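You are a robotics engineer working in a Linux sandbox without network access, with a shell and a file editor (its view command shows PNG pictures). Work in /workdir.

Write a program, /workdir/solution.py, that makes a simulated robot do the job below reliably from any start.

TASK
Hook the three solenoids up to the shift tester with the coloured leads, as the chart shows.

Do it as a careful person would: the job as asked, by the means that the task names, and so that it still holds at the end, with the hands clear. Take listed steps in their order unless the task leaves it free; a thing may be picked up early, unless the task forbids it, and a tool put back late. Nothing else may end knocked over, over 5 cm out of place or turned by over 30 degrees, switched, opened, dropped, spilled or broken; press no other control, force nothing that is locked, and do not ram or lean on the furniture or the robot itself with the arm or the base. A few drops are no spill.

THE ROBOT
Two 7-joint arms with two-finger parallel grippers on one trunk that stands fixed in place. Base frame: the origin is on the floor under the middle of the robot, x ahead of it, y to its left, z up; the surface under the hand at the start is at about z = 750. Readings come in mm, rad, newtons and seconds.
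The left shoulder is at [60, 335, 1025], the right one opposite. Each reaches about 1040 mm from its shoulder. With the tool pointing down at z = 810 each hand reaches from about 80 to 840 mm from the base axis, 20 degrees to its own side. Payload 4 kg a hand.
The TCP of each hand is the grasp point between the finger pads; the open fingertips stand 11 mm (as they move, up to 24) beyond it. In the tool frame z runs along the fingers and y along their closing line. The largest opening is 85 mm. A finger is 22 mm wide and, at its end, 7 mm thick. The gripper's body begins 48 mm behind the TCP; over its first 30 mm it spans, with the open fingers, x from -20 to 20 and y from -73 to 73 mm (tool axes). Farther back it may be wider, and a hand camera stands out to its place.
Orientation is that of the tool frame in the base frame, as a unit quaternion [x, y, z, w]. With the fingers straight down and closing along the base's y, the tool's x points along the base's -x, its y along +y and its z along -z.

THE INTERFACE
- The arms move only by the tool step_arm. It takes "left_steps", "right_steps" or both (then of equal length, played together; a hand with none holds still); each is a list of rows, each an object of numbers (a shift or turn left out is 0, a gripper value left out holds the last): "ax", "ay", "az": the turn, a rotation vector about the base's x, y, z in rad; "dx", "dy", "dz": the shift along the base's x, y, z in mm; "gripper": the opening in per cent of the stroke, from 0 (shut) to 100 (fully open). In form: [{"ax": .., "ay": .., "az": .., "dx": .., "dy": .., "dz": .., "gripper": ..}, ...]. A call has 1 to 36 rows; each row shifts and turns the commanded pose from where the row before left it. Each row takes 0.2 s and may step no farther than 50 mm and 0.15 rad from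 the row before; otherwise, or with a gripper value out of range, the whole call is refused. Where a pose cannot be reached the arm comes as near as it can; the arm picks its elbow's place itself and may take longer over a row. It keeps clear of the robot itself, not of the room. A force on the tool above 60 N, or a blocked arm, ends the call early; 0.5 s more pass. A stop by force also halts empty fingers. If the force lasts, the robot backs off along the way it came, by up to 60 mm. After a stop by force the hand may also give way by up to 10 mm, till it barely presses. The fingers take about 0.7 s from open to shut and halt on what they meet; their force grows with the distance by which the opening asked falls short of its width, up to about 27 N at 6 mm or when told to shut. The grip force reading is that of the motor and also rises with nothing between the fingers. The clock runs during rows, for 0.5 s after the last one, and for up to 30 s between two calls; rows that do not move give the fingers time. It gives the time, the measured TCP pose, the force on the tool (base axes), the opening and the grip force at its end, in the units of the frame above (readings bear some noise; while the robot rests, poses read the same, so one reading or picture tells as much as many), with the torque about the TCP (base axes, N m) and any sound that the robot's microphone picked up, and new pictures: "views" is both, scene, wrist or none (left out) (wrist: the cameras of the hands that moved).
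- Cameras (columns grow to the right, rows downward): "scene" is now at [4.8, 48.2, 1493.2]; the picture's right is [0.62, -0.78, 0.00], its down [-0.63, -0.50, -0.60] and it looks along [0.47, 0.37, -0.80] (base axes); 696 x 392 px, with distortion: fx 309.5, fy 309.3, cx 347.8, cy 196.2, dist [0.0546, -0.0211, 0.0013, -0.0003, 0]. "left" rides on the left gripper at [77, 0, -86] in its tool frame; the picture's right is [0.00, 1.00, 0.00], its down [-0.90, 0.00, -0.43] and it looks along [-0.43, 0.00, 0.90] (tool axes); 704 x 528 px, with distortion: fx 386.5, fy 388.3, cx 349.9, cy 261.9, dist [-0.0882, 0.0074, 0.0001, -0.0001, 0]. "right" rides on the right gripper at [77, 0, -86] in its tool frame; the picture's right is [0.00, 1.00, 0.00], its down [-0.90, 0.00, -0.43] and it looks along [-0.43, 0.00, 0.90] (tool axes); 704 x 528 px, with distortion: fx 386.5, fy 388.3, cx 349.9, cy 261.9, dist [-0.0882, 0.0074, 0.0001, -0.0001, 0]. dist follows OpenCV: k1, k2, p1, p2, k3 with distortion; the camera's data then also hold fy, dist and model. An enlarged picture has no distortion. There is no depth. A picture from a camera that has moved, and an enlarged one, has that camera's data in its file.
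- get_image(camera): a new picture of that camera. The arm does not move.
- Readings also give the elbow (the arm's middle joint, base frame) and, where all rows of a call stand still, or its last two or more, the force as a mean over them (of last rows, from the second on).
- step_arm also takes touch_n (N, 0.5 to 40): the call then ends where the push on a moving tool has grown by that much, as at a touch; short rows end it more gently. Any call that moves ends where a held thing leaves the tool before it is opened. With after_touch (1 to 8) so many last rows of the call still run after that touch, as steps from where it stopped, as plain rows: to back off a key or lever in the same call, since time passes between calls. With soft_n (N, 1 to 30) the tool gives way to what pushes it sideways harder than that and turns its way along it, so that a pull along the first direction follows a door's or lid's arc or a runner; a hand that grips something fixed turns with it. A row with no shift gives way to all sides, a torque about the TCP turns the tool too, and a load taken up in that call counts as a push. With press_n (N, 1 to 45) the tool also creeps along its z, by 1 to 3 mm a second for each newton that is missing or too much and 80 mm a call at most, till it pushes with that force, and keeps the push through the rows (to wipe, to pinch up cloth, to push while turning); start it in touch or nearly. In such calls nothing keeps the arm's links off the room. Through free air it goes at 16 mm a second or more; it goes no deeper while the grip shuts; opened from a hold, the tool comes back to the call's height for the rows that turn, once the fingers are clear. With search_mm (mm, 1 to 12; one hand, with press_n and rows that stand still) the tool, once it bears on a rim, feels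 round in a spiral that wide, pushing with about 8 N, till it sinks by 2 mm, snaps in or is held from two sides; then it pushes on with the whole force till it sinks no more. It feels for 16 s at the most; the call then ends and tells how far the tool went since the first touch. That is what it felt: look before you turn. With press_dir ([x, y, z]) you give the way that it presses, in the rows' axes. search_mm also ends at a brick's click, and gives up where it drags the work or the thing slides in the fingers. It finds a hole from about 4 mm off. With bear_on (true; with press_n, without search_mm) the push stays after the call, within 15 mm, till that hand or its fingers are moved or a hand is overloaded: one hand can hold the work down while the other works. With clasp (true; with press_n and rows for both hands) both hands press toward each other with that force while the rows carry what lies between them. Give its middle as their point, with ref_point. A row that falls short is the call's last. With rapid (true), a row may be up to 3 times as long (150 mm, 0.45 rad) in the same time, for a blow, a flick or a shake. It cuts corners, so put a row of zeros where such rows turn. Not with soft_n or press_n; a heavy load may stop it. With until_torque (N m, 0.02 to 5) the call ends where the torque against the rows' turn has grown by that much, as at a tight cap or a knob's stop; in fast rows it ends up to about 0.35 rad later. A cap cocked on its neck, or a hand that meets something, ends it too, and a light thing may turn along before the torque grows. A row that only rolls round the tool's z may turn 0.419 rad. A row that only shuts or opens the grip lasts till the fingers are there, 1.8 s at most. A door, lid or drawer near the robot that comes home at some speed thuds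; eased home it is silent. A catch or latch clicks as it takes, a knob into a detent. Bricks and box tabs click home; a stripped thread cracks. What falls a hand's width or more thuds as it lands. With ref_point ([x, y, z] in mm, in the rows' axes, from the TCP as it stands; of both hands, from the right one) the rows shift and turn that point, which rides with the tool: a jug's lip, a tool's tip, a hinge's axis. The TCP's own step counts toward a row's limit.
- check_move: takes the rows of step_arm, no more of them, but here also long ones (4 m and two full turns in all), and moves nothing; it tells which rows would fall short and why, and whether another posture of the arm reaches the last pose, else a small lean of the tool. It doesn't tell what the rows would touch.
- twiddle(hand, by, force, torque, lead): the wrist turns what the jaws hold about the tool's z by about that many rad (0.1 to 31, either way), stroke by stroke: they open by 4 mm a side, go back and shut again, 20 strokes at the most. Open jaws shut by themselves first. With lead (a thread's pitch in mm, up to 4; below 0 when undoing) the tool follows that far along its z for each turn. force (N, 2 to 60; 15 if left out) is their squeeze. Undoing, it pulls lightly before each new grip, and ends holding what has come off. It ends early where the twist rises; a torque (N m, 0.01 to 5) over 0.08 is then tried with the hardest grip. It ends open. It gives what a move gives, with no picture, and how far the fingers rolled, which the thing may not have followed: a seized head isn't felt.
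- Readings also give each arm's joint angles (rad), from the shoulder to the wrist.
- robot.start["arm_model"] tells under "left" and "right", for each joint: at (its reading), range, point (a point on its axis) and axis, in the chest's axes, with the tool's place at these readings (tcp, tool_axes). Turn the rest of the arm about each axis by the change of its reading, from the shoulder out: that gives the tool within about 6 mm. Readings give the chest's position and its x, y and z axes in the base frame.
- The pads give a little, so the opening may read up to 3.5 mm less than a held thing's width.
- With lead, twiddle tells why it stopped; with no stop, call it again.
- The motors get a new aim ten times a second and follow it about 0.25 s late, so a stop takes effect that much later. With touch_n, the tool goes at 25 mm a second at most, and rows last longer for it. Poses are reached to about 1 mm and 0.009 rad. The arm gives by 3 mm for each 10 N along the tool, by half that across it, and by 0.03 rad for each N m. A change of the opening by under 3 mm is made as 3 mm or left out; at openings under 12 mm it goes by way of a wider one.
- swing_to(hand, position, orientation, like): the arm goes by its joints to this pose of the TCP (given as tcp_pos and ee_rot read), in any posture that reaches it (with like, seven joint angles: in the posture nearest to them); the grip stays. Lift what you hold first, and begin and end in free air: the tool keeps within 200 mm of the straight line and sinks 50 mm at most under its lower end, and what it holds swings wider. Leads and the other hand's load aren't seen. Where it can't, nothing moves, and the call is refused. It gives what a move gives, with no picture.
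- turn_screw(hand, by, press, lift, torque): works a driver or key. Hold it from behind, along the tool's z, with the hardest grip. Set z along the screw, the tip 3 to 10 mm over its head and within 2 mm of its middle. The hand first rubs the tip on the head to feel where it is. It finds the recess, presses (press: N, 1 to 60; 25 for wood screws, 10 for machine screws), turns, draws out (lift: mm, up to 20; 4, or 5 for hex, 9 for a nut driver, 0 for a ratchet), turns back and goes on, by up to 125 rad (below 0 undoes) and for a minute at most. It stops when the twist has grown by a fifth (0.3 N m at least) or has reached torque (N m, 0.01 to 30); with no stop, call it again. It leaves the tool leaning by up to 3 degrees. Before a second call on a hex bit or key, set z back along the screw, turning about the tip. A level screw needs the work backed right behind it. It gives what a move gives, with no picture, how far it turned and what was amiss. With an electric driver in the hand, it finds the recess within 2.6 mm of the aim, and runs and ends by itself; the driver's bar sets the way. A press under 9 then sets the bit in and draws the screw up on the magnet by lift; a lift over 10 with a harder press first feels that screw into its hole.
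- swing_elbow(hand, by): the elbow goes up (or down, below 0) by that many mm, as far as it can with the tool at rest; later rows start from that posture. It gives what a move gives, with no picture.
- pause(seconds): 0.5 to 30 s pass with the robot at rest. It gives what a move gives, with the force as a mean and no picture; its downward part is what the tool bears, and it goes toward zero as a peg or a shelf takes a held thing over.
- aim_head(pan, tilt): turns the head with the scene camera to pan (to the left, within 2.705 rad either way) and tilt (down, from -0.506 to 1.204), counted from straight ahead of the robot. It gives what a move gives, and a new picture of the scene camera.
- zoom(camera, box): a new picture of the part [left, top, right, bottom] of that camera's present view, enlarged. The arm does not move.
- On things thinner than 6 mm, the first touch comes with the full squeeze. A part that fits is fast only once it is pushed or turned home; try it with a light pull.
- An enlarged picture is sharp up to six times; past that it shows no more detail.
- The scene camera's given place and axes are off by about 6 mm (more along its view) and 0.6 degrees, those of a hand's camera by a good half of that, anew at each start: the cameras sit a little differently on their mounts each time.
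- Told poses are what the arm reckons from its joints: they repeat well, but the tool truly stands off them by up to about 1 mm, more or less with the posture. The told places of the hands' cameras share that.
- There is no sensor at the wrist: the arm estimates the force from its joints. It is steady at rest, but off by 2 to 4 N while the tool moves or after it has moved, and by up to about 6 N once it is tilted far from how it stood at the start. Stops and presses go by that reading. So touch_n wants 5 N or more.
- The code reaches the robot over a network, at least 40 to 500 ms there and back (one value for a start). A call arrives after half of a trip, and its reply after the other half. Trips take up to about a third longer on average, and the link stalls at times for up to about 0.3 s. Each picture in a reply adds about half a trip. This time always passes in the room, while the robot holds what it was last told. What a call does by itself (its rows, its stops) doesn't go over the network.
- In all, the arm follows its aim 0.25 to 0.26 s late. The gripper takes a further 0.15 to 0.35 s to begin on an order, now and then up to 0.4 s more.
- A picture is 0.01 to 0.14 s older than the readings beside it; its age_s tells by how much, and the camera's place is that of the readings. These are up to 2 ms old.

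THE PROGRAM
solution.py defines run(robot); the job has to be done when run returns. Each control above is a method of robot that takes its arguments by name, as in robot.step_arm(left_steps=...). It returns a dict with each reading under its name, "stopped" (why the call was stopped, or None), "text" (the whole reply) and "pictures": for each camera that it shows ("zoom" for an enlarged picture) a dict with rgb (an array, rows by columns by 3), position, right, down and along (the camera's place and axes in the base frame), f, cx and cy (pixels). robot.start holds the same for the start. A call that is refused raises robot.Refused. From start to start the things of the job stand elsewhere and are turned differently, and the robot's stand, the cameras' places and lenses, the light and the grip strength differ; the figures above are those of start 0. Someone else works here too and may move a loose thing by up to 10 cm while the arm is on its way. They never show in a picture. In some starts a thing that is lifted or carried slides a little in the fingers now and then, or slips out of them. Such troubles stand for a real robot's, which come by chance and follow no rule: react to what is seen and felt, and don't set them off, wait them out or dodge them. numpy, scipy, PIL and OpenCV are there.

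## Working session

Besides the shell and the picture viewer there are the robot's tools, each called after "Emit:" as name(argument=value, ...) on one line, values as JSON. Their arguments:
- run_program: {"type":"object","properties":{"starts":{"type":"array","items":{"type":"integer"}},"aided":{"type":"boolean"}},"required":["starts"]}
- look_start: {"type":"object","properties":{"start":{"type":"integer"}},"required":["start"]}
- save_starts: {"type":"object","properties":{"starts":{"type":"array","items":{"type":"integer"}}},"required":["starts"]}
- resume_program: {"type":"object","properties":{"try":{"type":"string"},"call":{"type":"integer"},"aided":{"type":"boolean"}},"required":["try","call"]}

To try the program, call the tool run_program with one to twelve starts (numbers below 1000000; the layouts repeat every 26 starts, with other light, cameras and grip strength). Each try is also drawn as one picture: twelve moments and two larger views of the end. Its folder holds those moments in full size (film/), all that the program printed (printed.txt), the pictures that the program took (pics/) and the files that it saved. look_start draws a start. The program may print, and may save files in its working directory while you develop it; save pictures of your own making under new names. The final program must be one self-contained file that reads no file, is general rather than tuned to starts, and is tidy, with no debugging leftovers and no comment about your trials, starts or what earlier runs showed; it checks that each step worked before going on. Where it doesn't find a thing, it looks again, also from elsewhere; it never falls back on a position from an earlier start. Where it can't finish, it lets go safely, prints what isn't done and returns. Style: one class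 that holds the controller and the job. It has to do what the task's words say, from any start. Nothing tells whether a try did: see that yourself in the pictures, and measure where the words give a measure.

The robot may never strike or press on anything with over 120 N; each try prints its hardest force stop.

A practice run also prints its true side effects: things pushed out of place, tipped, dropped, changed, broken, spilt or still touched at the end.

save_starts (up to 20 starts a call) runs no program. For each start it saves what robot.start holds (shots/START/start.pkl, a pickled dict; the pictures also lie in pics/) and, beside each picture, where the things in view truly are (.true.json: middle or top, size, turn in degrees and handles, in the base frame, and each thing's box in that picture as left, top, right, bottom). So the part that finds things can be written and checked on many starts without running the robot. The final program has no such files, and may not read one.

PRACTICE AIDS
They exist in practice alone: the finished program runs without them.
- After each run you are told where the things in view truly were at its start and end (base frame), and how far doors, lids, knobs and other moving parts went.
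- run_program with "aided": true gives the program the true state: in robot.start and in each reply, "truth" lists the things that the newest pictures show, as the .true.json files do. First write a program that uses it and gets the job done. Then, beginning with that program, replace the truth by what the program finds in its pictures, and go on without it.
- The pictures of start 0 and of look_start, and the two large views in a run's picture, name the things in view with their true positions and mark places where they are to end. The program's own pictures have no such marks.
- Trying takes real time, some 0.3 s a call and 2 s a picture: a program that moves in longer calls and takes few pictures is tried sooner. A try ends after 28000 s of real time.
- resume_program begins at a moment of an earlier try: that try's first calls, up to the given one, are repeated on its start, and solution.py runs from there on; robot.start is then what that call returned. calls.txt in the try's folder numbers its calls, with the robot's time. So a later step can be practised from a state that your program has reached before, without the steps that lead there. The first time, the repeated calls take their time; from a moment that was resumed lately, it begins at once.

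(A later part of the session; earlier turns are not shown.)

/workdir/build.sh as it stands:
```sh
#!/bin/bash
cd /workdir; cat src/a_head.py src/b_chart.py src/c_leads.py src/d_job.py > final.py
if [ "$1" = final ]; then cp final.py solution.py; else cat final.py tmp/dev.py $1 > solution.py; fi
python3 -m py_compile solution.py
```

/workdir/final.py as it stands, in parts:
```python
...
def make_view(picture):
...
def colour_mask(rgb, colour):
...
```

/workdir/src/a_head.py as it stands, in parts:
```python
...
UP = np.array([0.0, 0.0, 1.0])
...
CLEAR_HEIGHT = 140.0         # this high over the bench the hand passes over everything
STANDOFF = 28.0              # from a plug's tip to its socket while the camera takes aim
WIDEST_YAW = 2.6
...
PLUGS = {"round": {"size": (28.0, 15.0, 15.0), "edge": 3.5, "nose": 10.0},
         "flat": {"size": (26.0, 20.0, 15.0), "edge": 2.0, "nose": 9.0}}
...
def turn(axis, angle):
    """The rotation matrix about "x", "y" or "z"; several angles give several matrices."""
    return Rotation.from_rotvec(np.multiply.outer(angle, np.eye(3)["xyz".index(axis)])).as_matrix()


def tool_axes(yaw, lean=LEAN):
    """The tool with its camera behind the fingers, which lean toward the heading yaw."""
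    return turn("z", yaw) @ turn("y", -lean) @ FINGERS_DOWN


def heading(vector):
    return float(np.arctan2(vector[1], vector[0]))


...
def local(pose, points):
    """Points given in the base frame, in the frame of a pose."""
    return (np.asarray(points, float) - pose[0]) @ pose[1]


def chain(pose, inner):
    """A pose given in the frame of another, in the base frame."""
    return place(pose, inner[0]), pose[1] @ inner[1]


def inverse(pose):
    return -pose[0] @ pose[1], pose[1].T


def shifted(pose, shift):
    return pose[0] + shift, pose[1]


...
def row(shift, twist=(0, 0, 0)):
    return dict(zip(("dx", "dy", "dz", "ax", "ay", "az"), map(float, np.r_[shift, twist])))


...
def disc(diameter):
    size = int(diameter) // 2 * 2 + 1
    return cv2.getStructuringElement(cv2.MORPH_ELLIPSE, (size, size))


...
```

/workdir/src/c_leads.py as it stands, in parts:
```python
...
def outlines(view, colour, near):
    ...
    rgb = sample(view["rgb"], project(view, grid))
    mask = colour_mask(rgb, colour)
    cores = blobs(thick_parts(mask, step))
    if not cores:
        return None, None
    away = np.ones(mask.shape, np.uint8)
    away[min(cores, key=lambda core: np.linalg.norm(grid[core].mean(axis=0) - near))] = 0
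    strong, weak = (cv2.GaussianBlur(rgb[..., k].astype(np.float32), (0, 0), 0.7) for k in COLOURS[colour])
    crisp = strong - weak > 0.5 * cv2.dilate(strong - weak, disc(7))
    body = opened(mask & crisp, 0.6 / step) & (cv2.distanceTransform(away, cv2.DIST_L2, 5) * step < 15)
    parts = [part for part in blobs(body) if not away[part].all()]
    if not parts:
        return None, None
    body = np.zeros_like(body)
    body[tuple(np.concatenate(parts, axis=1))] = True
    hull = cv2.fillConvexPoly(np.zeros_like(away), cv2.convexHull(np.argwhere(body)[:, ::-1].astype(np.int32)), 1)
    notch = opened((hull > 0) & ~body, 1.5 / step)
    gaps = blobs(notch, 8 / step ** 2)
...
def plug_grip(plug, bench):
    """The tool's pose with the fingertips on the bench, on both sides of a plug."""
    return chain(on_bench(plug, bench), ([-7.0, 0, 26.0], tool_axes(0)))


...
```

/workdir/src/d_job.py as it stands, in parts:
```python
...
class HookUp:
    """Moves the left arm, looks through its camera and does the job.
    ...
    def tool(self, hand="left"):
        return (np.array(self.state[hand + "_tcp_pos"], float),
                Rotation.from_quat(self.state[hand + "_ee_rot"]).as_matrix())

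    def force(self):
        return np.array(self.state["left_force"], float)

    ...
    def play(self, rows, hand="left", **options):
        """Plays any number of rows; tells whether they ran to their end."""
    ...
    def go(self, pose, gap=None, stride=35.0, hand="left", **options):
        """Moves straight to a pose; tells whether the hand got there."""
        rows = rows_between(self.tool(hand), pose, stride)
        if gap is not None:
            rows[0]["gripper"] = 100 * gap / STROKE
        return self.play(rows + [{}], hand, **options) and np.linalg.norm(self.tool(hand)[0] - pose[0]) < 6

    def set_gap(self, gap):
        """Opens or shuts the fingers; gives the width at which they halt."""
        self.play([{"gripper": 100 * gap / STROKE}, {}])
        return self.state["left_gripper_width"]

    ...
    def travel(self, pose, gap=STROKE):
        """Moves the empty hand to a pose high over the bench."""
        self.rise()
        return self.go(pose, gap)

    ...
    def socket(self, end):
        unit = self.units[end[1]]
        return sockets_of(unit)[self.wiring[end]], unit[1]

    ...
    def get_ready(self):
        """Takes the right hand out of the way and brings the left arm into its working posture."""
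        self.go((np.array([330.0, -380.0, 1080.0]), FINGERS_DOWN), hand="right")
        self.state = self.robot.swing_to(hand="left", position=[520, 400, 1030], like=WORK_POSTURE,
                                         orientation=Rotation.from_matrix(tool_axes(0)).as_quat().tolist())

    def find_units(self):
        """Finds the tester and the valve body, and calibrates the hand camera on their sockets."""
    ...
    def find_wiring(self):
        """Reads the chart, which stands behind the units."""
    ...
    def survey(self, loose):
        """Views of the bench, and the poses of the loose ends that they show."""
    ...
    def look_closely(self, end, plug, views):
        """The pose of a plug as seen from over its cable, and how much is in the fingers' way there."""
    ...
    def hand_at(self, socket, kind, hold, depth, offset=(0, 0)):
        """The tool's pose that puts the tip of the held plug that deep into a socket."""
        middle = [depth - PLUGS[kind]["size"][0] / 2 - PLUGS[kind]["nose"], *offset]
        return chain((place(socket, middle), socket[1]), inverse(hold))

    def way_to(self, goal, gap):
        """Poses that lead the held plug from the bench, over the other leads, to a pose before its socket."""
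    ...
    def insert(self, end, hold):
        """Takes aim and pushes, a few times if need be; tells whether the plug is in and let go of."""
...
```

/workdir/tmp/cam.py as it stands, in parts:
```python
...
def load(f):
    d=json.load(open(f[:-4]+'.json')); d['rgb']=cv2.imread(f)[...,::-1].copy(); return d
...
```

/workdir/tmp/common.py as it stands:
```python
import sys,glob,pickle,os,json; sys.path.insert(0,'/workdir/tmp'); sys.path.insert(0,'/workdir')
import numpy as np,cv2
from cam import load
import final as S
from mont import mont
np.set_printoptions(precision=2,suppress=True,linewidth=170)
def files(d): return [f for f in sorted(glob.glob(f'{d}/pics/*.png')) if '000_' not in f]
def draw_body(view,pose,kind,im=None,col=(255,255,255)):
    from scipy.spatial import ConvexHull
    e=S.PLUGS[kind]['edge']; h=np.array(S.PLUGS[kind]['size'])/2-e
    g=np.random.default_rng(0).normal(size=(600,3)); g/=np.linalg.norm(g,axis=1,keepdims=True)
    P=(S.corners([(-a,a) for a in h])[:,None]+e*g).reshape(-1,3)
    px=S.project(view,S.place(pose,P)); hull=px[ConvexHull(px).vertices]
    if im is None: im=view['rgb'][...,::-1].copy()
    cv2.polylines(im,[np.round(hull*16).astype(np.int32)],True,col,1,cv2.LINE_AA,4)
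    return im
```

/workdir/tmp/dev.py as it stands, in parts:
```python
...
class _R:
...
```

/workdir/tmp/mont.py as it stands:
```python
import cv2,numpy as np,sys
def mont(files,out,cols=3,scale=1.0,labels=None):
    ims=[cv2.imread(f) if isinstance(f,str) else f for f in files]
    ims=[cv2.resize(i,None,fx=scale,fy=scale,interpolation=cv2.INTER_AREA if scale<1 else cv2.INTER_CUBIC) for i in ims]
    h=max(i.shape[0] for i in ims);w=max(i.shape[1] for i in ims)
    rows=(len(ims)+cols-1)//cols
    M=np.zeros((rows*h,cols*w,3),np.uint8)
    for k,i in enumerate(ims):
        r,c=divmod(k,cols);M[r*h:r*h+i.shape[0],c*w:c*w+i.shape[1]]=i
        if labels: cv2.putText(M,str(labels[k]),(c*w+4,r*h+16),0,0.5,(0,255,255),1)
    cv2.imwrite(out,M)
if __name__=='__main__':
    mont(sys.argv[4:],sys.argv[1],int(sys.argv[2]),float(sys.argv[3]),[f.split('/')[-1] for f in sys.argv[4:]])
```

Emit:
run_program(starts=[15,11,0,5,8,17,20,22], aided=true)

```text
start 15: the program ran to its end; ended at 588 s after 301 calls; force stops 0; side effects: none; picture: runs/014_start15/film.png
truly, at the start (base frame, mm): red test lead middle [594.0, 424.0, 753.0]; red round-pin plug middle [566.0, 632.0, 757.0], turned 8.0 degrees; red flat connector middle [622.0, 215.0, 757.0], turned -172.0 degrees; yellow test lead middle [466.0, 449.0, 753.0]; yellow round-pin plug middle [506.0, 655.0, 757.0], turned -11.0 degrees; yellow flat connector middle [425.0, 242.0, 757.0], turned 169.0 degrees; blue test lead middle [535.0, 265.0, 753.0]; blue round-pin plug middle [555.0, 475.0, 757.0], turned -6.0 degrees; blue flat connector middle [514.0, 56.0, 757.0], turned 174.0 degrees; scored rotor middle [570.0, -130.0, 787.0], turned -90.0 degrees; flange nut middle [550.0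, -260.0, 801.0], turned -90.0 degrees
truly, at the end (base frame, mm): red test lead middle [559.0, 356.0, 778.0]; red round-pin plug middle [645.0, 490.0, 798.0], turned -89.0 degrees; red flat connector middle [645.0, 215.0, 798.0], turned -90.0 degrees; yellow test lead middle [559.0, 312.0, 780.0]; yellow round-pin plug middle [646.0, 445.0, 798.0], turned -90.0 degrees; yellow flat connector middle [645.0, 170.0, 798.0], turned -90.0 degrees; blue test lead middle [539.0, 339.0, 773.0]; blue round-pin plug middle [645.0, 400.0, 798.0], turned -89.0 degrees; blue flat connector middle [645.0, 260.0, 798.0], turned -90.0 degrees; hook-up chart middle [887.0, 305.0, 908.0], turned -89.0 degrees; pump cover middle [550.0, -310.0, 799.0], turned -90.0 degrees; new rotor middle [550.0, -310.0, 796.0], turned -90.0 degrees; flange nut middle [550.0, -260.0, 801.0], turned -90.0 degrees; scored rotor middle [570.0, -130.0, 787.0], turned -90.0 degrees; scrap tray middle [570.0, -510.0, 766.0], turned -90.0 degrees
All three leads are hooked up as the chart shows.

start 11: the program ran to its end; ended at 526 s after 294 calls; force stops 0; side effects: none; picture: runs/014_start11/film.png
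truly, at the start (base frame, mm): red test lead middle [623.0, 291.0, 754.0]; red round-pin plug middle [583.0, 497.0, 757.0], turned 10.0 degrees; red flat connector middle [659.0, 85.0, 757.0], turned -173.0 degrees; yellow test lead middle [465.0, 379.0, 753.0]; yellow round-pin plug middle [466.0, 590.0, 757.0], turned 0.0 degrees; yellow flat connector middle [464.0, 168.0, 757.0], turned 180.0 degrees; blue test lead middle [628.0, 390.0, 753.0]; blue round-pin plug middle [625.0, 600.0, 757.0], turned 0.0 degrees; blue flat connector middle [615.0, 182.0, 757.0], turned 175.0 degrees; pump cover middle [550.0, -310.0, 799.0], turned -90.0 degrees; scrap tray middle [570.0, -510.0, 766.0], turned -90.0 degrees; new rotor middle [550.0, -310.0, 796.0], turned -90.0 degrees; flange nut middle [550.0, -260.0, 801.0], turned -90.0 degrees; leaflet middle [809.0, -310.0, 883.0], turned -90.0 degrees; scored rotor middle [570.0, -130.0, 787.0], turned -90.0 degrees
truly, at the end (base frame, mm): red test lead middle [559.0, 356.0, 780.0]; red round-pin plug middle [646.0, 490.0, 798.0], turned -90.0 degrees; red flat connector middle [645.0, 215.0, 798.0], turned -91.0 degrees; yellow test lead middle [558.0, 311.0, 783.0]; yellow round-pin plug middle [646.0, 445.0, 798.0], turned -90.0 degrees; yellow flat connector middle [645.0, 170.0, 798.0], turned -91.0 degrees; blue test lead middle [539.0, 340.0, 774.0]; blue round-pin plug middle [646.0, 400.0, 798.0], turned -90.0 degrees; blue flat connector middle [645.0, 260.0, 798.0], turned -90.0 degrees; hook-up chart middle [885.0, 364.0, 908.0], turned -89.0 degrees; pump cover middle [550.0, -310.0, 799.0], turned -90.0 degrees; new rotor middle [550.0, -310.0, 796.0], turned -90.0 degrees; flange nut middle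 [550.0, -260.0, 801.0], turned -90.0 degrees; scored rotor middle [570.0, -130.0, 787.0], turned -90.0 degrees; scrap tray middle [570.0, -510.0, 766.0], turned -90.0 degrees
All three leads are hooked up as the chart shows.

start 0: the program ran to its end; ended at 742 s after 423 calls; force stops 0; side effects: none; picture: runs/014_start0/film.png
truly, at the start (base frame, mm): red test lead middle [593.0, 517.0, 753.0]; red round-pin plug middle [538.0, 720.0, 757.0], turned 12.0 degrees; red flat connector middle [649.0, 316.0, 757.0], turned -168.0 degrees; yellow test lead middle [598.0, 385.0, 754.0]; yellow round-pin plug middle [629.0, 593.0, 757.0], turned -10.0 degrees; yellow flat connector middle [574.0, 176.0, 757.0], turned 173.0 degrees; blue test lead middle [552.0, 383.0, 753.0]; blue round-pin plug middle [593.0, 586.0, 758.0], turned -18.0 degrees; blue flat connector middle [534.0, 175.0, 757.0], turned 176.0 degrees; scored rotor middle [570.0, -30.0, 787.0], turned -90.0 degrees; flange nut middle [550.0, -160.0, 801.0], turned -90.0 degrees; pump cover middle [550.0, -210.0, 799.0], turned -90.0 degrees; new rotor middle [550.0, -210.0, 796.0], turned -90.0 degrees
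truly, at the end (base frame, mm): red test lead middle [560.0, 450.0, 772.0]; red round-pin plug middle [645.0, 589.0, 798.0], turned -87.0 degrees; red flat connector middle [645.0, 316.0, 798.0], turned -91.0 degrees; yellow test lead middle [488.0, 251.0, 766.0]; yellow round-pin plug middle [492.0, 359.0, 757.0], turned -46.0 degrees; yellow flat connector middle [645.0, 270.0, 798.0], turned -90.0 degrees; blue test lead middle [541.0, 447.0, 775.0]; blue round-pin plug middle [645.0, 500.0, 798.0], turned -90.0 degrees; blue flat connector middle [645.0, 360.0, 798.0], turned -89.0 degrees; scored rotor middle [570.0, -30.0, 787.0], turned -90.0 degrees; pump cover middle [550.0, -210.0, 799.0], turned -90.0 degrees; scrap tray middle [570.0, -410.0, 766.0], turned -90.0 degrees; new rotor middle [550.0, -210.0, 796.0], turned -90.0 degrees; flange nut middle [550.0, -160.0, 801.0], turned -90.0 degrees
Not done: not plugged in: the yellow lead's round plug

start 5: the program ran to its end; ended at 943 s after 424 calls; force stops 0; side effects: none; picture: runs/014_start5/film.png
truly, at the start (base frame, mm): red test lead middle [612.0, 412.0, 754.0]; red round-pin plug middle [601.0, 623.0, 757.0], turned 5.0 degrees; red flat connector middle [608.0, 202.0, 758.0], turned 175.0 degrees; yellow test lead middle [460.0, 446.0, 753.0]; yellow round-pin plug middle [439.0, 656.0, 757.0], turned 6.0 degrees; yellow flat connector middle [481.0, 237.0, 757.0], turned -174.0 degrees; blue test lead middle [629.0, 234.0, 754.0]; blue round-pin plug middle [629.0, 444.0, 758.0], turned -4.0 degrees; blue flat connector middle [635.0, 24.0, 757.0], turned -179.0 degrees; scored rotor middle [570.0, -130.0, 787.0], turned -90.0 degrees; flange nut middle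 [550.0, -260.0, 801.0], turned -90.0 degrees; pump cover middle [550.0, -310.0, 799.0], turned -90.0 degrees; new rotor middle [550.0, -310.0, 796.0], turned -90.0 degrees
truly, at the end (base frame, mm): red test lead middle [563.0, 361.0, 776.0]; red round-pin plug middle [645.0, 490.0, 798.0], turned -90.0 degrees; red flat connector middle [645.0, 215.0, 798.0], turned -91.0 degrees; yellow test lead middle [564.0, 311.0, 778.0]; yellow round-pin plug middle [646.0, 445.0, 798.0], turned -90.0 degrees; yellow flat connector middle [645.0, 170.0, 798.0], turned -90.0 degrees; blue test lead middle [517.0, 323.0, 766.0]; blue round-pin plug middle [646.0, 400.0, 798.0], turned -90.0 degrees; blue flat connector middle [485.0, 162.0, 761.0], turned -146.0 degrees; pump cover middle [550.0, -310.0, 799.0], turned -90.0 degrees; new rotor middle [550.0, -310.0, 796.0], turned -90.0 degrees; flange nut middle [550.0, -260.0, 801.0], turned -90.0 degrees; scored rotor middle [570.0, -130.0, 787.0], turned -90.0 degrees; hook-up chart middle [877.0, 366.0, 908.0], turned -89.0 degrees; scrap tray middle [570.0, -510.0, 766.0], turned -90.0 degrees
Not done: not plugged in: the blue lead's flat plug

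start 8: the program ran to its end; ended at 539 s after 305 calls; force stops 0; side effects: none; picture: runs/014_start8/film.png
truly, at the start (base frame, mm): red test lead middle [655.0, 427.0, 753.0]; red round-pin plug middle [627.0, 634.0, 757.0], turned 7.0 degrees; red flat connector middle [683.0, 220.0, 757.0], turned -178.0 degrees; yellow test lead middle [487.0, 413.0, 753.0]; yellow round-pin plug middle [517.0, 621.0, 757.0], turned -8.0 degrees; yellow flat connector middle [457.0, 205.0, 757.0], turned 172.0 degrees; blue test lead middle [692.0, 452.0, 754.0]; blue round-pin plug middle [732.0, 658.0, 757.0], turned -2.0 degrees; blue flat connector middle [610.0, 261.0, 757.0], turned 151.0 degrees; scored rotor middle [620.0, -130.0, 787.0], turned -90.0 degrees; flange nut middle [600.0, -260.0, 801.0], turned -90.0 degrees
truly, at the end (base frame, mm): red test lead middle [595.0, 356.0, 767.0]; red round-pin plug middle [622.0, 552.0, 757.0], turned -23.0 degrees; red flat connector middle [695.0, 215.0, 798.0], turned -90.0 degrees; yellow test lead middle [611.0, 311.0, 778.0]; yellow round-pin plug middle [696.0, 445.0, 798.0], turned -89.0 degrees; yellow flat connector middle [695.0, 170.0, 798.0], turned -90.0 degrees; blue test lead middle [595.0, 371.0, 766.0]; blue round-pin plug middle [649.0, 543.0, 758.0], turned -45.0 degrees; blue flat connector middle [695.0, 260.0, 798.0], turned -90.0 degrees; hook-up chart middle [929.0, 333.0, 908.0], turned -88.0 degrees; pump cover middle [600.0, -310.0, 799.0], turned -90.0 degrees; new rotor middle [600.0, -310.0, 796.0], turned -90.0 degrees; flange nut middle [600.0, -260.0, 801.0], turned -90.0 degrees
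Not done: not plugged in: the blue lead's round plug, the red lead's round plug

start 17: the program ran to its end; ended at 607 s after 310 calls; force stops 0; side effects: none; picture: runs/014_start17/film.png
truly, at the start (base frame, mm): red test lead middle [709.0, 256.0, 753.0]; red round-pin plug middle [675.0, 464.0, 757.0], turned 9.0 degrees; red flat connector middle [743.0, 48.0, 757.0], turned -171.0 degrees; yellow test lead middle [483.0, 384.0, 753.0]; yellow round-pin plug middle [442.0, 591.0, 757.0], turned 11.0 degrees; yellow flat connector middle [525.0, 178.0, 757.0], turned -169.0 degrees; blue test lead middle [640.0, 351.0, 753.0]; blue round-pin plug middle [593.0, 556.0, 757.0], turned 13.0 degrees; blue flat connector middle [687.0, 146.0, 757.0], turned -167.0 degrees; scored rotor middle [620.0, -130.0, 787.0], turned -90.0 degrees; flange nut middle [600.0, -260.0, 801.0], turned -90.0 degrees
truly, at the end (base frame, mm): red test lead middle [566.0, 369.0, 765.0]; red round-pin plug middle [696.0, 490.0, 798.0], turned -90.0 degrees; red flat connector middle [513.0, 172.0, 758.0], turned 174.0 degrees; yellow test lead middle [573.0, 380.0, 773.0]; yellow round-pin plug middle [696.0, 445.0, 798.0], turned -90.0 degrees; yellow flat connector middle [534.0, 195.0, 757.0], turned -172.0 degrees; blue test lead middle [590.0, 341.0, 773.0]; blue round-pin plug middle [696.0, 400.0, 798.0], turned -90.0 degrees; blue flat connector middle [695.0, 260.0, 798.0], turned -90.0 degrees; scored rotor middle [620.0, -130.0, 787.0], turned -90.0 degrees; pump cover middle [600.0, -310.0, 799.0], turned -90.0 degrees; new rotor middle [600.0, -310.0, 796.0], turned -90.0 degrees; flange nut middle [600.0, -260.0, 801.0], turned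 -90.0 degrees; hook-up chart middle [931.0, 331.0, 908.0], turned -89.0 degrees
Not done: not plugged in: the red lead's flat plug, the yellow lead's flat plug

start 20: the program ran to its end; ended at 530 s after 295 calls; force stops 0; side effects: none; picture: runs/014_start20/film.png
truly, at the start (base frame, mm): red test lead middle [674.0, 270.0, 754.0]; red round-pin plug middle [638.0, 478.0, 757.0], turned 13.0 degrees; red flat connector middle [701.0, 62.0, 757.0], turned -172.0 degrees; yellow test lead middle [555.0, 225.0, 753.0]; yellow round-pin plug middle [533.0, 435.0, 757.0], turned 6.0 degrees; yellow flat connector middle [577.0, 16.0, 757.0], turned -174.0 degrees; blue test lead middle [635.0, 370.0, 754.0]; blue round-pin plug middle [584.0, 573.0, 757.0], turned 15.0 degrees; blue flat connector middle [677.0, 165.0, 757.0], turned -172.0 degrees; scored rotor middle [620.0, -130.0, 787.0], turned -90.0 degrees; flange nut middle [600.0, -260.0, 801.0], turned -90.0 degrees
truly, at the end (base frame, mm): red test lead middle [609.0, 354.0, 777.0]; red round-pin plug middle [696.0, 490.0, 798.0], turned -90.0 degrees; red flat connector middle [695.0, 215.0, 798.0], turned -91.0 degrees; yellow test lead middle [611.0, 311.0, 776.0]; yellow round-pin plug middle [695.0, 445.0, 798.0], turned -89.0 degrees; yellow flat connector middle [695.0, 170.0, 798.0], turned -90.0 degrees; blue test lead middle [600.0, 362.0, 773.0]; blue round-pin plug middle [696.0, 400.0, 798.0], turned -91.0 degrees; blue flat connector middle [695.0, 260.0, 798.0], turned -90.0 degrees; hook-up chart middle [939.0, 346.0, 908.0], turned -89.0 degrees; scored rotor middle [620.0, -130.0, 787.0], turned -90.0 degrees; pump cover middle [600.0, -310.0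, 799.0], turned -90.0 degrees; new rotor middle [600.0, -310.0, 796.0], turned -90.0 degrees; flange nut middle [600.0, -260.0, 801.0], turned -90.0 degrees
All three leads are hooked up as the chart shows.

start 22: the program ran to its end; ended at 594 s after 284 calls; force stops 0; side effects: none; picture: runs/014_start22/film.png
truly, at the start (base frame, mm): red test lead middle [674.0, 319.0, 753.0]; red round-pin plug middle [678.0, 530.0, 757.0], turned -1.0 degrees; red flat connector middle [670.0, 109.0, 757.0], turned 179.0 degrees; yellow test lead middle [496.0, 376.0, 753.0]; yellow round-pin plug middle [496.0, 587.0, 757.0], turned 0.0 degrees; yellow flat connector middle [495.0, 165.0, 757.0], turned 180.0 degrees; blue test lead middle [646.0, 436.0, 753.0]; blue round-pin plug middle [694.0, 641.0, 757.0], turned -13.0 degrees; blue flat connector middle [598.0, 231.0, 757.0], turned 167.0 degrees; scored rotor middle [620.0, -80.0, 787.0], turned -90.0 degrees; flange nut middle [600.0, -210.0, 801.0], turned -90.0 degrees
truly, at the end (base frame, mm): red test lead middle [611.0, 406.0, 776.0]; red round-pin plug middle [695.0, 540.0, 798.0], turned -90.0 degrees; red flat connector middle [695.0, 265.0, 798.0], turned -90.0 degrees; yellow test lead middle [608.0, 361.0, 783.0]; yellow round-pin plug middle [696.0, 495.0, 798.0], turned -90.0 degrees; yellow flat connector middle [695.0, 220.0, 798.0], turned -90.0 degrees; blue test lead middle [590.0, 392.0, 774.0]; blue round-pin plug middle [696.0, 450.0, 798.0], turned -90.0 degrees; blue flat connector middle [696.0, 310.0, 798.0], turned -90.0 degrees; hook-up chart middle [933.0, 344.0, 908.0], turned -90.0 degrees; scored rotor middle [620.0, -80.0, 787.0], turned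 -90.0 degrees; pump cover middle [600.0, -260.0, 799.0], turned -90.0 degrees; new rotor middle [600.0, -260.0, 796.0], turned -90.0 degrees; flange nut middle [600.0, -210.0, 801.0], turned -90.0 degrees; scrap tray middle [620.0, -460.0, 766.0], turned -90.0 degrees
All three leads are hooked up as the chart shows.
```

```bash
cd /workdir && cp final.py tmp/final_014.py && python3 tmp/sum.py runs/014_start{0,5,8,17} | cut -c1-330
```

```text
runs/014_start0 grip 26.9 end 742s Not done: not plugged in: the yellow lead's round plug
 [-1.07  0.75 -1.63  1.68 -2.24 -1.32 -0.64] adj 0.48) wiring True
  c22 48s: v3/6 shift rF(651,313,-1.4)
  c37 85s: v3/6 look_ bR(557,571,0.9)=568 look_ yR(577,568,0.8)=544 look_ bF(535,170,-1.5)=227 look_ yF(573,180,-1.2)=107 look_ rR(544,719,1.8)=0 plug_ [0.3,0.6,1.2 0.01 e0.03] IN 14N
  c85 159s: v3/5 look_ bR(555,578,1.1)=485 look_ yR(580,572,0.9)=514 look_ rF(493,310,-1.6)=48 look_ bF(535,169,-1.5)=229 look_ yF(573,180,-1.2)=106 shift bF(535,169,-1.5)=no shift bR(555,578,1.1)=no shift yF(573,180,-1.2) STOP#110(touch)
  c111 215s: v4/5 look_ bR(555,580,1.0)=None look_ yR(552,526,1.3)=176 look_ rF(498,267,-1.6)=260 look_ bF(548,171,-1.3)=13 look_ yF(536,109,-1.2)=0 plug_ [-0.2,0.7,2.0 0.00 e0.03] IN 16N
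  c159 290s: v4/4 look_ yR(561,554,1.1)=364 look_ bR(555,581,1.0)=None look_ rF(474,271,-1.7)=0 plug_ [0.5,0.5,1.4 -0.01 e0.04] IN 14N
  c203 356s: v3/3 look_ yR(563,553,1.0)=674 look_ bR(556,580,1.2)=449 look_ bF(548,171,-1.3)=0 plug_ [0.3,0.7,1.8 -0.01 e0.04] IN 13N
  c243 418s: v3/2 look_ bR(560,583,1.2)=427 look_ yR(565,556,0.9)=638 shift bR(560,583,1.2)=no shift yR(565,556,0.9)
  c263 458s: v3/2 look_ bR(565,579,1.1)=243 look_ yR(552,491,0.9)=174 shift bR(565,579,1.1)
  c283 495s: v3/2 look_ bR(551,529,0.9)=339 look_ yR(552,493,0.9)=326 shift bR(551,529,0.9)
  c303 529s: v3/2 look_ bR(548,480,0.4)=804 look_ yR(549,464,0.4)=658 shift yR(549,464,0.4)
  c323 566s: v3/2 look_ bR(548,477,0.3)=833 look_ yR(549,454,0.8)=831 shift bR(548,477,0.3)
  c343 604s: v3/2 look_ yR(549,454,0.6)=191 look_ bR(491,433,0.8)=106 shift yR(549,454,0.6) JL JL JL
  c363 641s: JL JL v3/2 look_ yR(552,450,0.8)=199 look_ bR(490,433,0.7)=0 plug_ [0.6,0.8,1.0 -0.01 e0.03] IN 14N
  c404 700s: v3/1 look_ yR(552,450,0.8)=208 shift yR(552,450,0.8)
runs/014_start5 grip 31.6 end 943s Not done: not plugged in: the blue lead's flat plug
 [-1.07  0.75 -1.63  1.67 -2.24 -1.33 -0.63] adj 0.72) wiring True
  c22 51s: v3/6 shift bR(630,442,1.5)
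  c37 93s: v3/6 shift bR(619,414,1.2)
  c53 138s: v3/6 look_ bR(542,278,0.9)=311 look_ rR(585,503,1.3)=0 plug_ [0.8,-0.0,0.8 -0.01 e0.03] IN 16N
  c96 211s: v3/5 look_ bR(542,326,1.1)=291 look_ rF(480,139,-1.8)=242 look_ bF(413,-80,-1.7)=0 plug_ [-5.2,0.4,7.2 -0.07 e0.12] NOHOLD FAIL
  c125 302s: v3/5 look_ bR(533,304,1.2)=179 look_ rF(464,142,-2.0)=91 look_ bF(410,-49,-0.9)=66 look_ yF(482,236,-1.4)=132 look_ yR(440,656,1.7)=0 plug_ [0.5,0.2,1.5 0.01 e0.03] IN 17N
  c171 399s: v4/4 look_ bR(530,302,1.2)=148 look_ yF(474,230,-1.1)=38 look_ rF(464,142,-2.0)=97 look_ bF(410,-49,-0.9)=61 shift bF(410,-49,-0.9) JL JL JL JL JL JL JL JL
  c197 460s: v5/4 look_ bR(535,306,1.2)=153 look_ yF(474,230,-1.1)=35 look_ rF(465,143,-2.0)=86 look_ bF(370,-14,-1.7)=58 shift rF(465,143,-2.0)
  c225 533s: v3/4 look_ bR(548,409,1.0)=26 plug_ [0.2,-0.2,1.0 0.00 e0.03] IN 18N
  c263 597s: v3/3 look_ bF(427,105,-1.3)=0 plug_ [-6.5,0.4,8.1 -0.09 e0.13] NOHOLD FAIL
  c288 665s: v3/3 look_ rF(468,185,-1.9)=102 look_ yF(463,283,-0.9)=0 plug_ [0.2,0.1,1.9 -0.01 e0.03] IN 16N
  c328 740s: v3/2 look_ rF(468,185,-1.9)=106 look_ bF(432,126,-1.2)=114 shift bF(432,126,-1.2)
  c348 785s: v3/2 look_ rF(461,190,-2.0)=207 look_ bF(502,126,-1.2)=87 shift rF(461,190,-2.0)
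  c368 831s: v3/2 look_ rF(461,240,-2.0)=0 plug_ [0.5,0.0,1.6 -0.01 e0.03] IN 15N
  c405 899s: v3/1 look_ bF(503,128,-1.0)=61 shift bF(503,128,-1.0)
runs/014_start8 grip 29.9 end 539s Not done: not plugged in: the blue lead's round plug, the red lead's round plug
 [-1.07  0.75 -1.62  1.68 -2.24 -1.31 -0.64] adj 0.28) wiring True
  c22 47s: v3/6 shift rF(681,218,-1.5)
  c37 84s: v3/6 look_ bF(582,271,-1.2)=0 plug_ [-0.5,-0.3,1.3 -0.01 e0.02] IN 14N
  c74 139s: v3/5 shift bR(685,594,1.0)
  c90 173s: v3/5 shift bR(658,553,1.1)
  c106 210s: v3/5 look_ bR(640,523,1.1)=263 look_ rR(613,520,1.4)=285 look_ yR(514,620,1.4)=0 plug_ [1.2,-0.2,1.0 0.01 e0.04] IN 15N
  c148 275s: v3/4 look_ bR(640,523,1.1)=268 look_ rR(614,519,1.4)=290 look_ yF(455,176,-1.6)=0 plug_ [-0.5,-0.1,1.3 -0.01 e0.03] IN 17N
  c189 341s: v3/3 look_ bR(640,523,1.1)=265 look_ rR(613,520,1.3)=289 look_ rF(487,115,-1.9)=0 plug_ [-0.6,-0.4,1.4 0.00 e0.06] IN 17N
  c234 411s: v3/2 look_ bR(646,542,0.8)=249 look_ rR(620,552,1.2)=304 shift rR(620,552,1.2)=no shift bR(646,542,0.8)=no
  c245 428s: v3/2 look_ bR(646,542,0.8)=238 look_ rR(620,551,1.2)=308 shift rR(620,551,1.2)=no shift bR(646,542,0.8)=no
  c255 445s: v3/2 look_ bR(646,542,0.8)=240 look_ rR(619,552,1.2)=301 shift rR(619,552,1.2)=no shift bR(646,542,0.8)=no
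  c265 464s: v3/2 look_ bR(646,542,0.8)=223 look_ rR(619,552,1.2)=297 shift rR(619,552,1.2)=no shift bR(646,542,0.8)=no
  c275 482s: v3/2 look_ bR(646,542,0.8)=243 look_ rR(619,552,1.2)=309 shift rR(619,552,1.2)=no shift bR(646,542,0.8)=no
  c285 501s: v3/2 look_ bR(646,542,0.8)=256 look_ rR(619,552,1.2)=293 shift rR(619,552,1.2)=no shift bR(646,542,0.8)=no
  c295 520s: v3/2 look_ bR(646,542,0.8)=233 look_ rR(619,552,1.2)=297 shift rR(619,552,1.2)=no shift bR(646,542,0.8)=no
runs/014_start17 grip 35.1 end 607s Not done: not plugged in: the red lead's flat plug, the yellow lead's flat plug
 [-1.07  0.76 -1.63  1.67 -2.23 -1.32 -0.63] adj 0.26) wiring True
  c22 49s: v3/6 shift bF(688,144,-1.4)
  c37 89s: v3/6 shift rR(675,465,1.7) STOP#52(touch)
  c53 132s: v3/6 shift rF(700,111,-0.7) JL JL JL JL JL JL JL JL JL
  c69 175s: JL JL JL v3/6 look_ bF(618,264,-0.7)=0 plug_ [0.9,-0.3,0.8 -0.05 e0.03] IN 16N
  c108 237s: JL JL v3/5 look_ rR(577,478,1.0)=0 plug_ [-0.1,0.0,0.2 0.01 e0.03] IN 17N
  c147 296s: JL v3/4 look_ bR(571,592,1.3)=0 plug_ [1.2,0.0,0.4 -0.01 e0.03] IN 16N
  c187 363s: v3/3 look_ rF(522,155,-1.4)=127 look_ yF(533,185,-1.3)=343 look_ yR(442,594,1.7)=0 plug_ [0.3,-0.1,0.4 -0.04 e0.03] IN 14N
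  c229 438s: v3/2 look_ yF(534,189,-1.3)=346 look_ rF(519,160,-1.5)=123 shift yF(534,189,-1.3)
  c249 482s: v3/2 look_ yF(534,194,-1.4)=437 look_ rF(512,170,-1.7)=216 shift rF(512,170,-1.7)=no shift yF(534,194,-1.4)=no
  c260 501s: v3/2 look_ yF(534,194,-1.4)=438 look_ rF(512,170,-1.7)=208 shift rF(512,170,-1.7)=no shift yF(534,194,-1.4)=no
  c270 522s: v3/2 look_ yF(534,194,-1.4)=445 look_ rF(512,170,-1.7)=217 shift rF(512,170,-1.7)=no shift yF(534,194,-1.4)=no
  c280 543s: v3/2 look_ yF(534,194,-1.4)=444 look_ rF(512,170,-1.7)=217 shift rF(512,170,-1.7)=no shift yF(534,194,-1.4)=no
  c290 564s: v3/2 look_ yF(534,194,-1.4)=462 look_ rF(512,170,-1.7)=217 shift rF(512,170,-1.7)=no shift yF(534,194,-1.4)=no
  c300 586s: v3/2 look_ yF(534,194,-1.4)=424 look_ rF(513,170,-1.7)=215 shift rF(513,170,-1.7)=no shift yF(534,194,-1.4)=no
```

```bash
cd /workdir && python3 tmp/sum.py runs/014_start{11,15,20,22} | cut -c1-260
```

```text
runs/014_start11 grip 37.9 end 525s All three leads are hooked up as the chart shows.
 [-1.07  0.75 -1.63  1.68 -2.24 -1.32 -0.63] adj 0.29) wiring True
  c22 50s: v3/6 shift bF(614,180,-1.7) STOP#36(touch)
  c37 90s: v7/5 look_ bR(530,184,-0.8)=166 look_ rF(602,145,-0.6)=0 plug_ [-1.6,0.3,3.0 0.17 e0.04] IN 17N
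  c85 174s: v3/5 shift bR(616,554,1.0)
  c101 212s: v3/5 look_ bF(533,180,-1.0)=0 plug_ [-0.3,0.3,0.2 -0.01 e0.04] IN 16N
  c140 274s: v3/4 look_ bR(538,552,0.9)=0 plug_ [0.5,-0.1,-0.2 0.00 e0.04] IN 16N
  c178 337s: v3/3 look_ rR(511,473,0.8)=0 plug_ [-0.3,0.3,-0.5 0.01 e0.03] IN 16N
  c215 396s: v3/2 look_ yR(466,589,1.5)=0 plug_ [0.2,0.5,0.6 -0.01 e0.03] IN 14N
  c252 458s: v3/1 look_ yF(466,157,-1.4)=0 plug_ [-0.4,0.2,0.6 -0.01 e0.03] IN 15N check T T T T T T
runs/014_start15 grip 43.7 end 588s All three leads are hooked up as the chart shows.
 [-1.07  0.75 -1.62  1.67 -2.24 -1.32 -0.63] adj 0.27) wiring True
  c22 55s: v3/6 shift rF(620,214,-1.4) STOP#36(touch)
  c37 96s: v3/6 look_ bF(512,56,-1.3)=0 plug_ [-5.9,-0.3,7.2 -0.07 e0.16] NOHOLD FAIL
  c62 164s: v3/6 look_ bF(512,51,-1.5)=0 plug_ [-0.6,-0.2,1.5 0.01 e0.04] IN 17N
  c99 234s: v3/5 look_ bR(505,557,1.2)=13 look_ rR(569,613,1.3)=0 plug_ [0.8,-0.3,0.5 0.01 e0.04] IN 13N
  c139 301s: v3/4 look_ bR(505,557,1.2)=10 look_ rF(457,192,-1.5)=0 plug_ [0.0,-0.3,1.2 0.01 e0.03] IN 14N
  c179 375s: v3/3 look_ bR(505,557,1.2)=11 look_ yR(502,655,1.4)=0 plug_ [0.2,0.0,0.9 -0.03 e0.04] IN 14N
  c219 448s: v3/2 look_ bR(505,557,1.2)=0 plug_ [1.0,-0.4,0.8 0.01 e0.04] IN 14N
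  c258 514s: v3/1 look_ yF(417,187,-1.8)=0 plug_ [-0.4,-0.1,0.7 -0.04 e0.05] IN 14N check T T T T T T
runs/014_start20 grip 22.5 end 530s All three leads are hooked up as the chart shows.
 [-1.07  0.75 -1.63  1.68 -2.23 -1.32 -0.64] adj 0.26) wiring True
  c22 52s: v3/6 shift bF(678,160,-1.4)
  c37 91s: v3/6 shift rF(685,132,-1.1) STOP#52(touch)
  c53 132s: v3/6 look_ bF(567,291,-1.2)=326 look_ bR(436,686,1.9)=0 plug_ [2.5,-0.4,1.0 0.01 e0.03] IN 17N
  c93 211s: v3/5 look_ bF(567,291,-1.3)=340 look_ rR(650,573,0.7)=0 plug_ [1.3,-0.4,0.8 0.00 e0.03] IN 18N
  c133 276s: v3/4 look_ rF(577,185,-1.2)=149 look_ bF(567,282,-1.1)=206 look_ yF(578,12,-1.5)=0 plug_ [-1.1,-0.1,1.7 0.01 e0.04] IN 16N
  c175 343s: v3/3 look_ rF(577,186,-1.1)=177 look_ bF(566,282,-1.1)=203 look_ yR(503,462,1.3)=0 plug_ [1.5,-0.3,1.8 -0.01 e0.03] IN 17N
  c216 411s: v3/2 look_ rF(577,186,-1.2)=0 plug_ [-1.3,-0.2,1.6 0.00 e0.03] IN 17N
  c253 467s: v3/1 look_ bF(561,236,-1.7)=0 plug_ [-0.3,-0.2,1.9 0.01 e0.04] IN 16N check T T T T T T
runs/014_start22 grip 38.1 end 594s All three leads are hooked up as the chart shows.
 [-1.06  0.75 -1.62  1.67 -2.23 -1.32 -0.63] adj 0.26) wiring True
  c22 56s: v3/6 shift rR(675,529,1.5)
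  c37 102s: v3/6 shift bR(689,635,1.2) STOP#52(touch)
  c53 149s: v3/6 look_ rR(588,473,0.5)=0 plug_ [1.3,-0.7,0.4 0.01 e0.03] IN 14N
  c91 221s: v3/5 look_ rF(620,202,-1.2)=0 plug_ [0.4,-1.1,1.7 0.01 e0.03] IN 16N
  c129 292s: v3/4 look_ bR(566,626,0.8)=0 plug_ [1.4,-0.3,-0.0 -0.08 e0.03] IN 16N
  c166 367s: v3/3 look_ bF(571,230,-0.8)=0 plug_ [-0.4,-0.9,1.3 0.01 e0.04] IN 17N
  c204 439s: v3/2 look_ yF(494,173,-1.6)=0 plug_ [-0.6,-0.9,1.5 0.01 e0.03] IN 16N
  c241 512s: v3/1 look_ yR(484,546,1.8)=0 plug_ [0.8,-0.5,1.0 0.01 e0.03] IN 17N check T T T T T T
```

```bash
cd /workdir && cat > tmp/pic.py <<'E'
# pic.py cols scale run:call ...   (picture taken by that call)
import sys,cv2,glob,re
sys.path.insert(0,'/workdir/tmp')
from mont import mont
def path(d,call):
    L=[l.split() for l in open(d+'/calls.txt')]
    P=[int(l[0]) for l in L if l[3] in('zoom','get_image')]
    F=[f for f in sorted(glob.glob(d+'/pics/*.png')) if '/000_' not in f]
    P=P[-len(F):]
    k=min(range(len(P)),key=lambda i:(P[i]<call,abs(P[i]-call)))
    return F[k],P[k]
if __name__=='__main__':
    fs=[path('runs/'+a.split(':')[0],int(a.split(':')[1])) for a in sys.argv[3:]]
    print(fs)
    mont([cv2.imread(f)[::-1,::-1].copy() for f,_ in fs],'/workdir/tmp/v.png',int(sys.argv[1]),float(sys.argv[2]),[f.split('/')[1][4:]+f' #{c}' for f,c in fs])
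E
grep -B12 "see_held None" runs/014_start{5,15}/log.txt | grep -E "zoom|blue flat"; python3 tmp/pic.py 3 0.55 014_start15:54 014_start5:116 014_start8:242 014_start17:257 014_start0:412 014_start5:413
```

```text
runs/014_start5/log.txt-    #119 zoom 
runs/014_start5/log.txt-      T blue flat connector [608.0, 260.0, 800.0] -90.0 90
runs/014_start5/log.txt-    #282 zoom 
runs/014_start5/log.txt-      T blue flat connector [607.0, 260.0, 800.0] -91.0 90
runs/014_start15/log.txt-    #56 zoom 
runs/014_start15/log.txt-      T blue flat connector [608.0, 260.0, 799.0] -90.0 90
[('runs/014_start15/pics/073_zoom.png', 56), ('runs/014_start5/pics/146_zoom.png', 119), ('runs/014_start8/pics/280_zoom.png', 243), ('runs/014_start17/pics/297_zoom.png', 258), ('runs/014_start0/pics/459_zoom.png', 413), ('runs/014_start5/pics/462_zoom.png', 414)]
```

View /workdir/tmp/v.png

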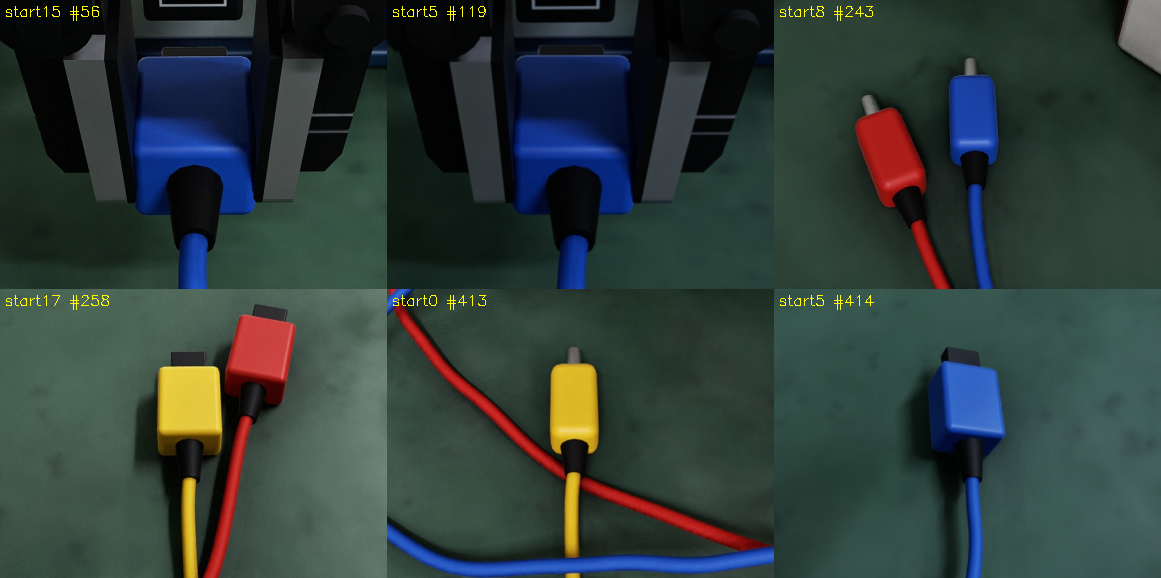

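```bash
cd /workdir && cat > tmp/t10.py <<'E'
from common import *
ims=[]
for f in ('runs/014_start15/pics/073_zoom.png','runs/014_start5/pics/146_zoom.png'):
    v=S.make_view(load(f)); rgb=v['rgb'][::-1,::-1]
    m=S.colour_mask(rgb,'blue'); im=rgb[...,::-1].copy(); im[m&~S.ndimage.binary_erosion(m)]=(0,255,255); ims.append(im[:300,150:560])
    print([tuple(map(int,rgb[y,270])) for y in range(60,130,6)])
mont(ims,'tmp/v.png',2,1)
E
python3 tmp/t10.py
```

```text
[(42, 49, 49), (35, 43, 44), (2, 2, 4), (2, 4, 9), (2, 6, 10), (1, 6, 10), (9, 20, 29), (0, 6, 29), (30, 49, 102), (27, 46, 100), (27, 48, 98), (26, 44, 95)]
[(47, 56, 62), (30, 38, 47), (2, 4, 11), (4, 7, 16), (3, 6, 17), (3, 8, 21), (19, 32, 51), (52, 69, 116), (17, 34, 85), (17, 34, 84), (17, 34, 83), (16, 32, 81)]
```

View /workdir/tmp/v.png

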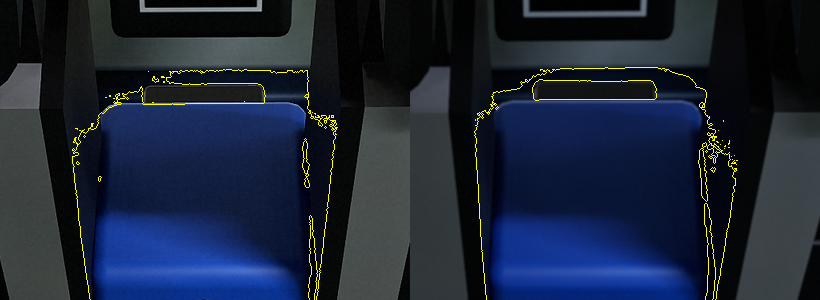

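```bash
cd /workdir && sed -i 's/^STANDOFF = 28.0 /STANDOFF = 44.0 /' src/a_head.py && python3 - <<'E'
p='src/c_leads.py'; s=open(p).read()
s=s.replace('''    crisp = strong - weak > 0.5 * cv2.dilate(strong - weak, disc(7))
''','''    hue = strong - weak
    crisp = hue > np.maximum(0.5 * cv2.dilate(hue, disc(7)), 0.3 * np.median(hue[away == 0]))
''')
open(p,'w').write(s)
E
cat > tmp/x1.py <<'E'

def run(robot):
    R=_R(robot); J=HookUp(R); J.get_ready(); J.find_units(); J.find_wiring()
    def truth(name):
        t=[t for t in R.get_image(camera='left')['truth'] if t['name']==name][0]
        return np.array(t['centre'],float),turn('z',np.radians(t['yaw']+90))
    views,plugs=J.survey(sorted(J.wiring))
    for end,name in ((('yellow','flat'),'yellow flat connector'),(('yellow','round'),'yellow round-pin plug')):
        p=plugs[end]
        for way,push in (((0,30,0),4),((30,0,0),4),((0,-30,0),8)):
            ax=tool_axes(heading(p[1][:,0]),0); top=np.r_[p[0][:2],J.bench+15+24.5]
            J.travel((top+110*UP,ax),0); J.go((top+6*UP,ax)); f0=J.force(); J.go((top-4*UP,ax),stride=1.5,touch_n=5)
            J.play([row(-0.3*(push-2)*UP),{},{}]); f1=J.force()
            J.play([row(p[1]@way/10)]*10); f2=J.force()
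            J.go(shifted(J.tool(),40*UP)); q=truth(name)
            print(end,way,push,'F',f1-f0,f2-f0,'moved',local(p,q[0])[:2],round(heading(q[1][:,0])-heading(p[1][:,0]),2)); p=q
        p,_=J.look_closely(end,p,views)
        grip=shifted(plug_grip(p,J.bench),6.5*UP); w=PLUGS[end[1]]['size'][1]
        J.travel(shifted(grip,110*UP),w+10); J.go(shifted(grip,10*UP)); J.go(grip,stride=3,touch_n=8); print('z',J.tool()[0][2],'w',J.set_gap(0),J.state['left_finger_force'])
        hold=chain(inverse(J.tool()),p)
        for pose in J.way_to(J.hand_at(J.socket(end),end[1],hold,-STANDOFF),w): J.go(pose)
        print(end,J.insert(end,hold)); J.seated.add(end); J.set_gap(w+7)
        views,plugs=J.survey(sorted(set(J.wiring)-J.seated))
E
./build.sh tmp/x1.py
```

```text
(no output)
```

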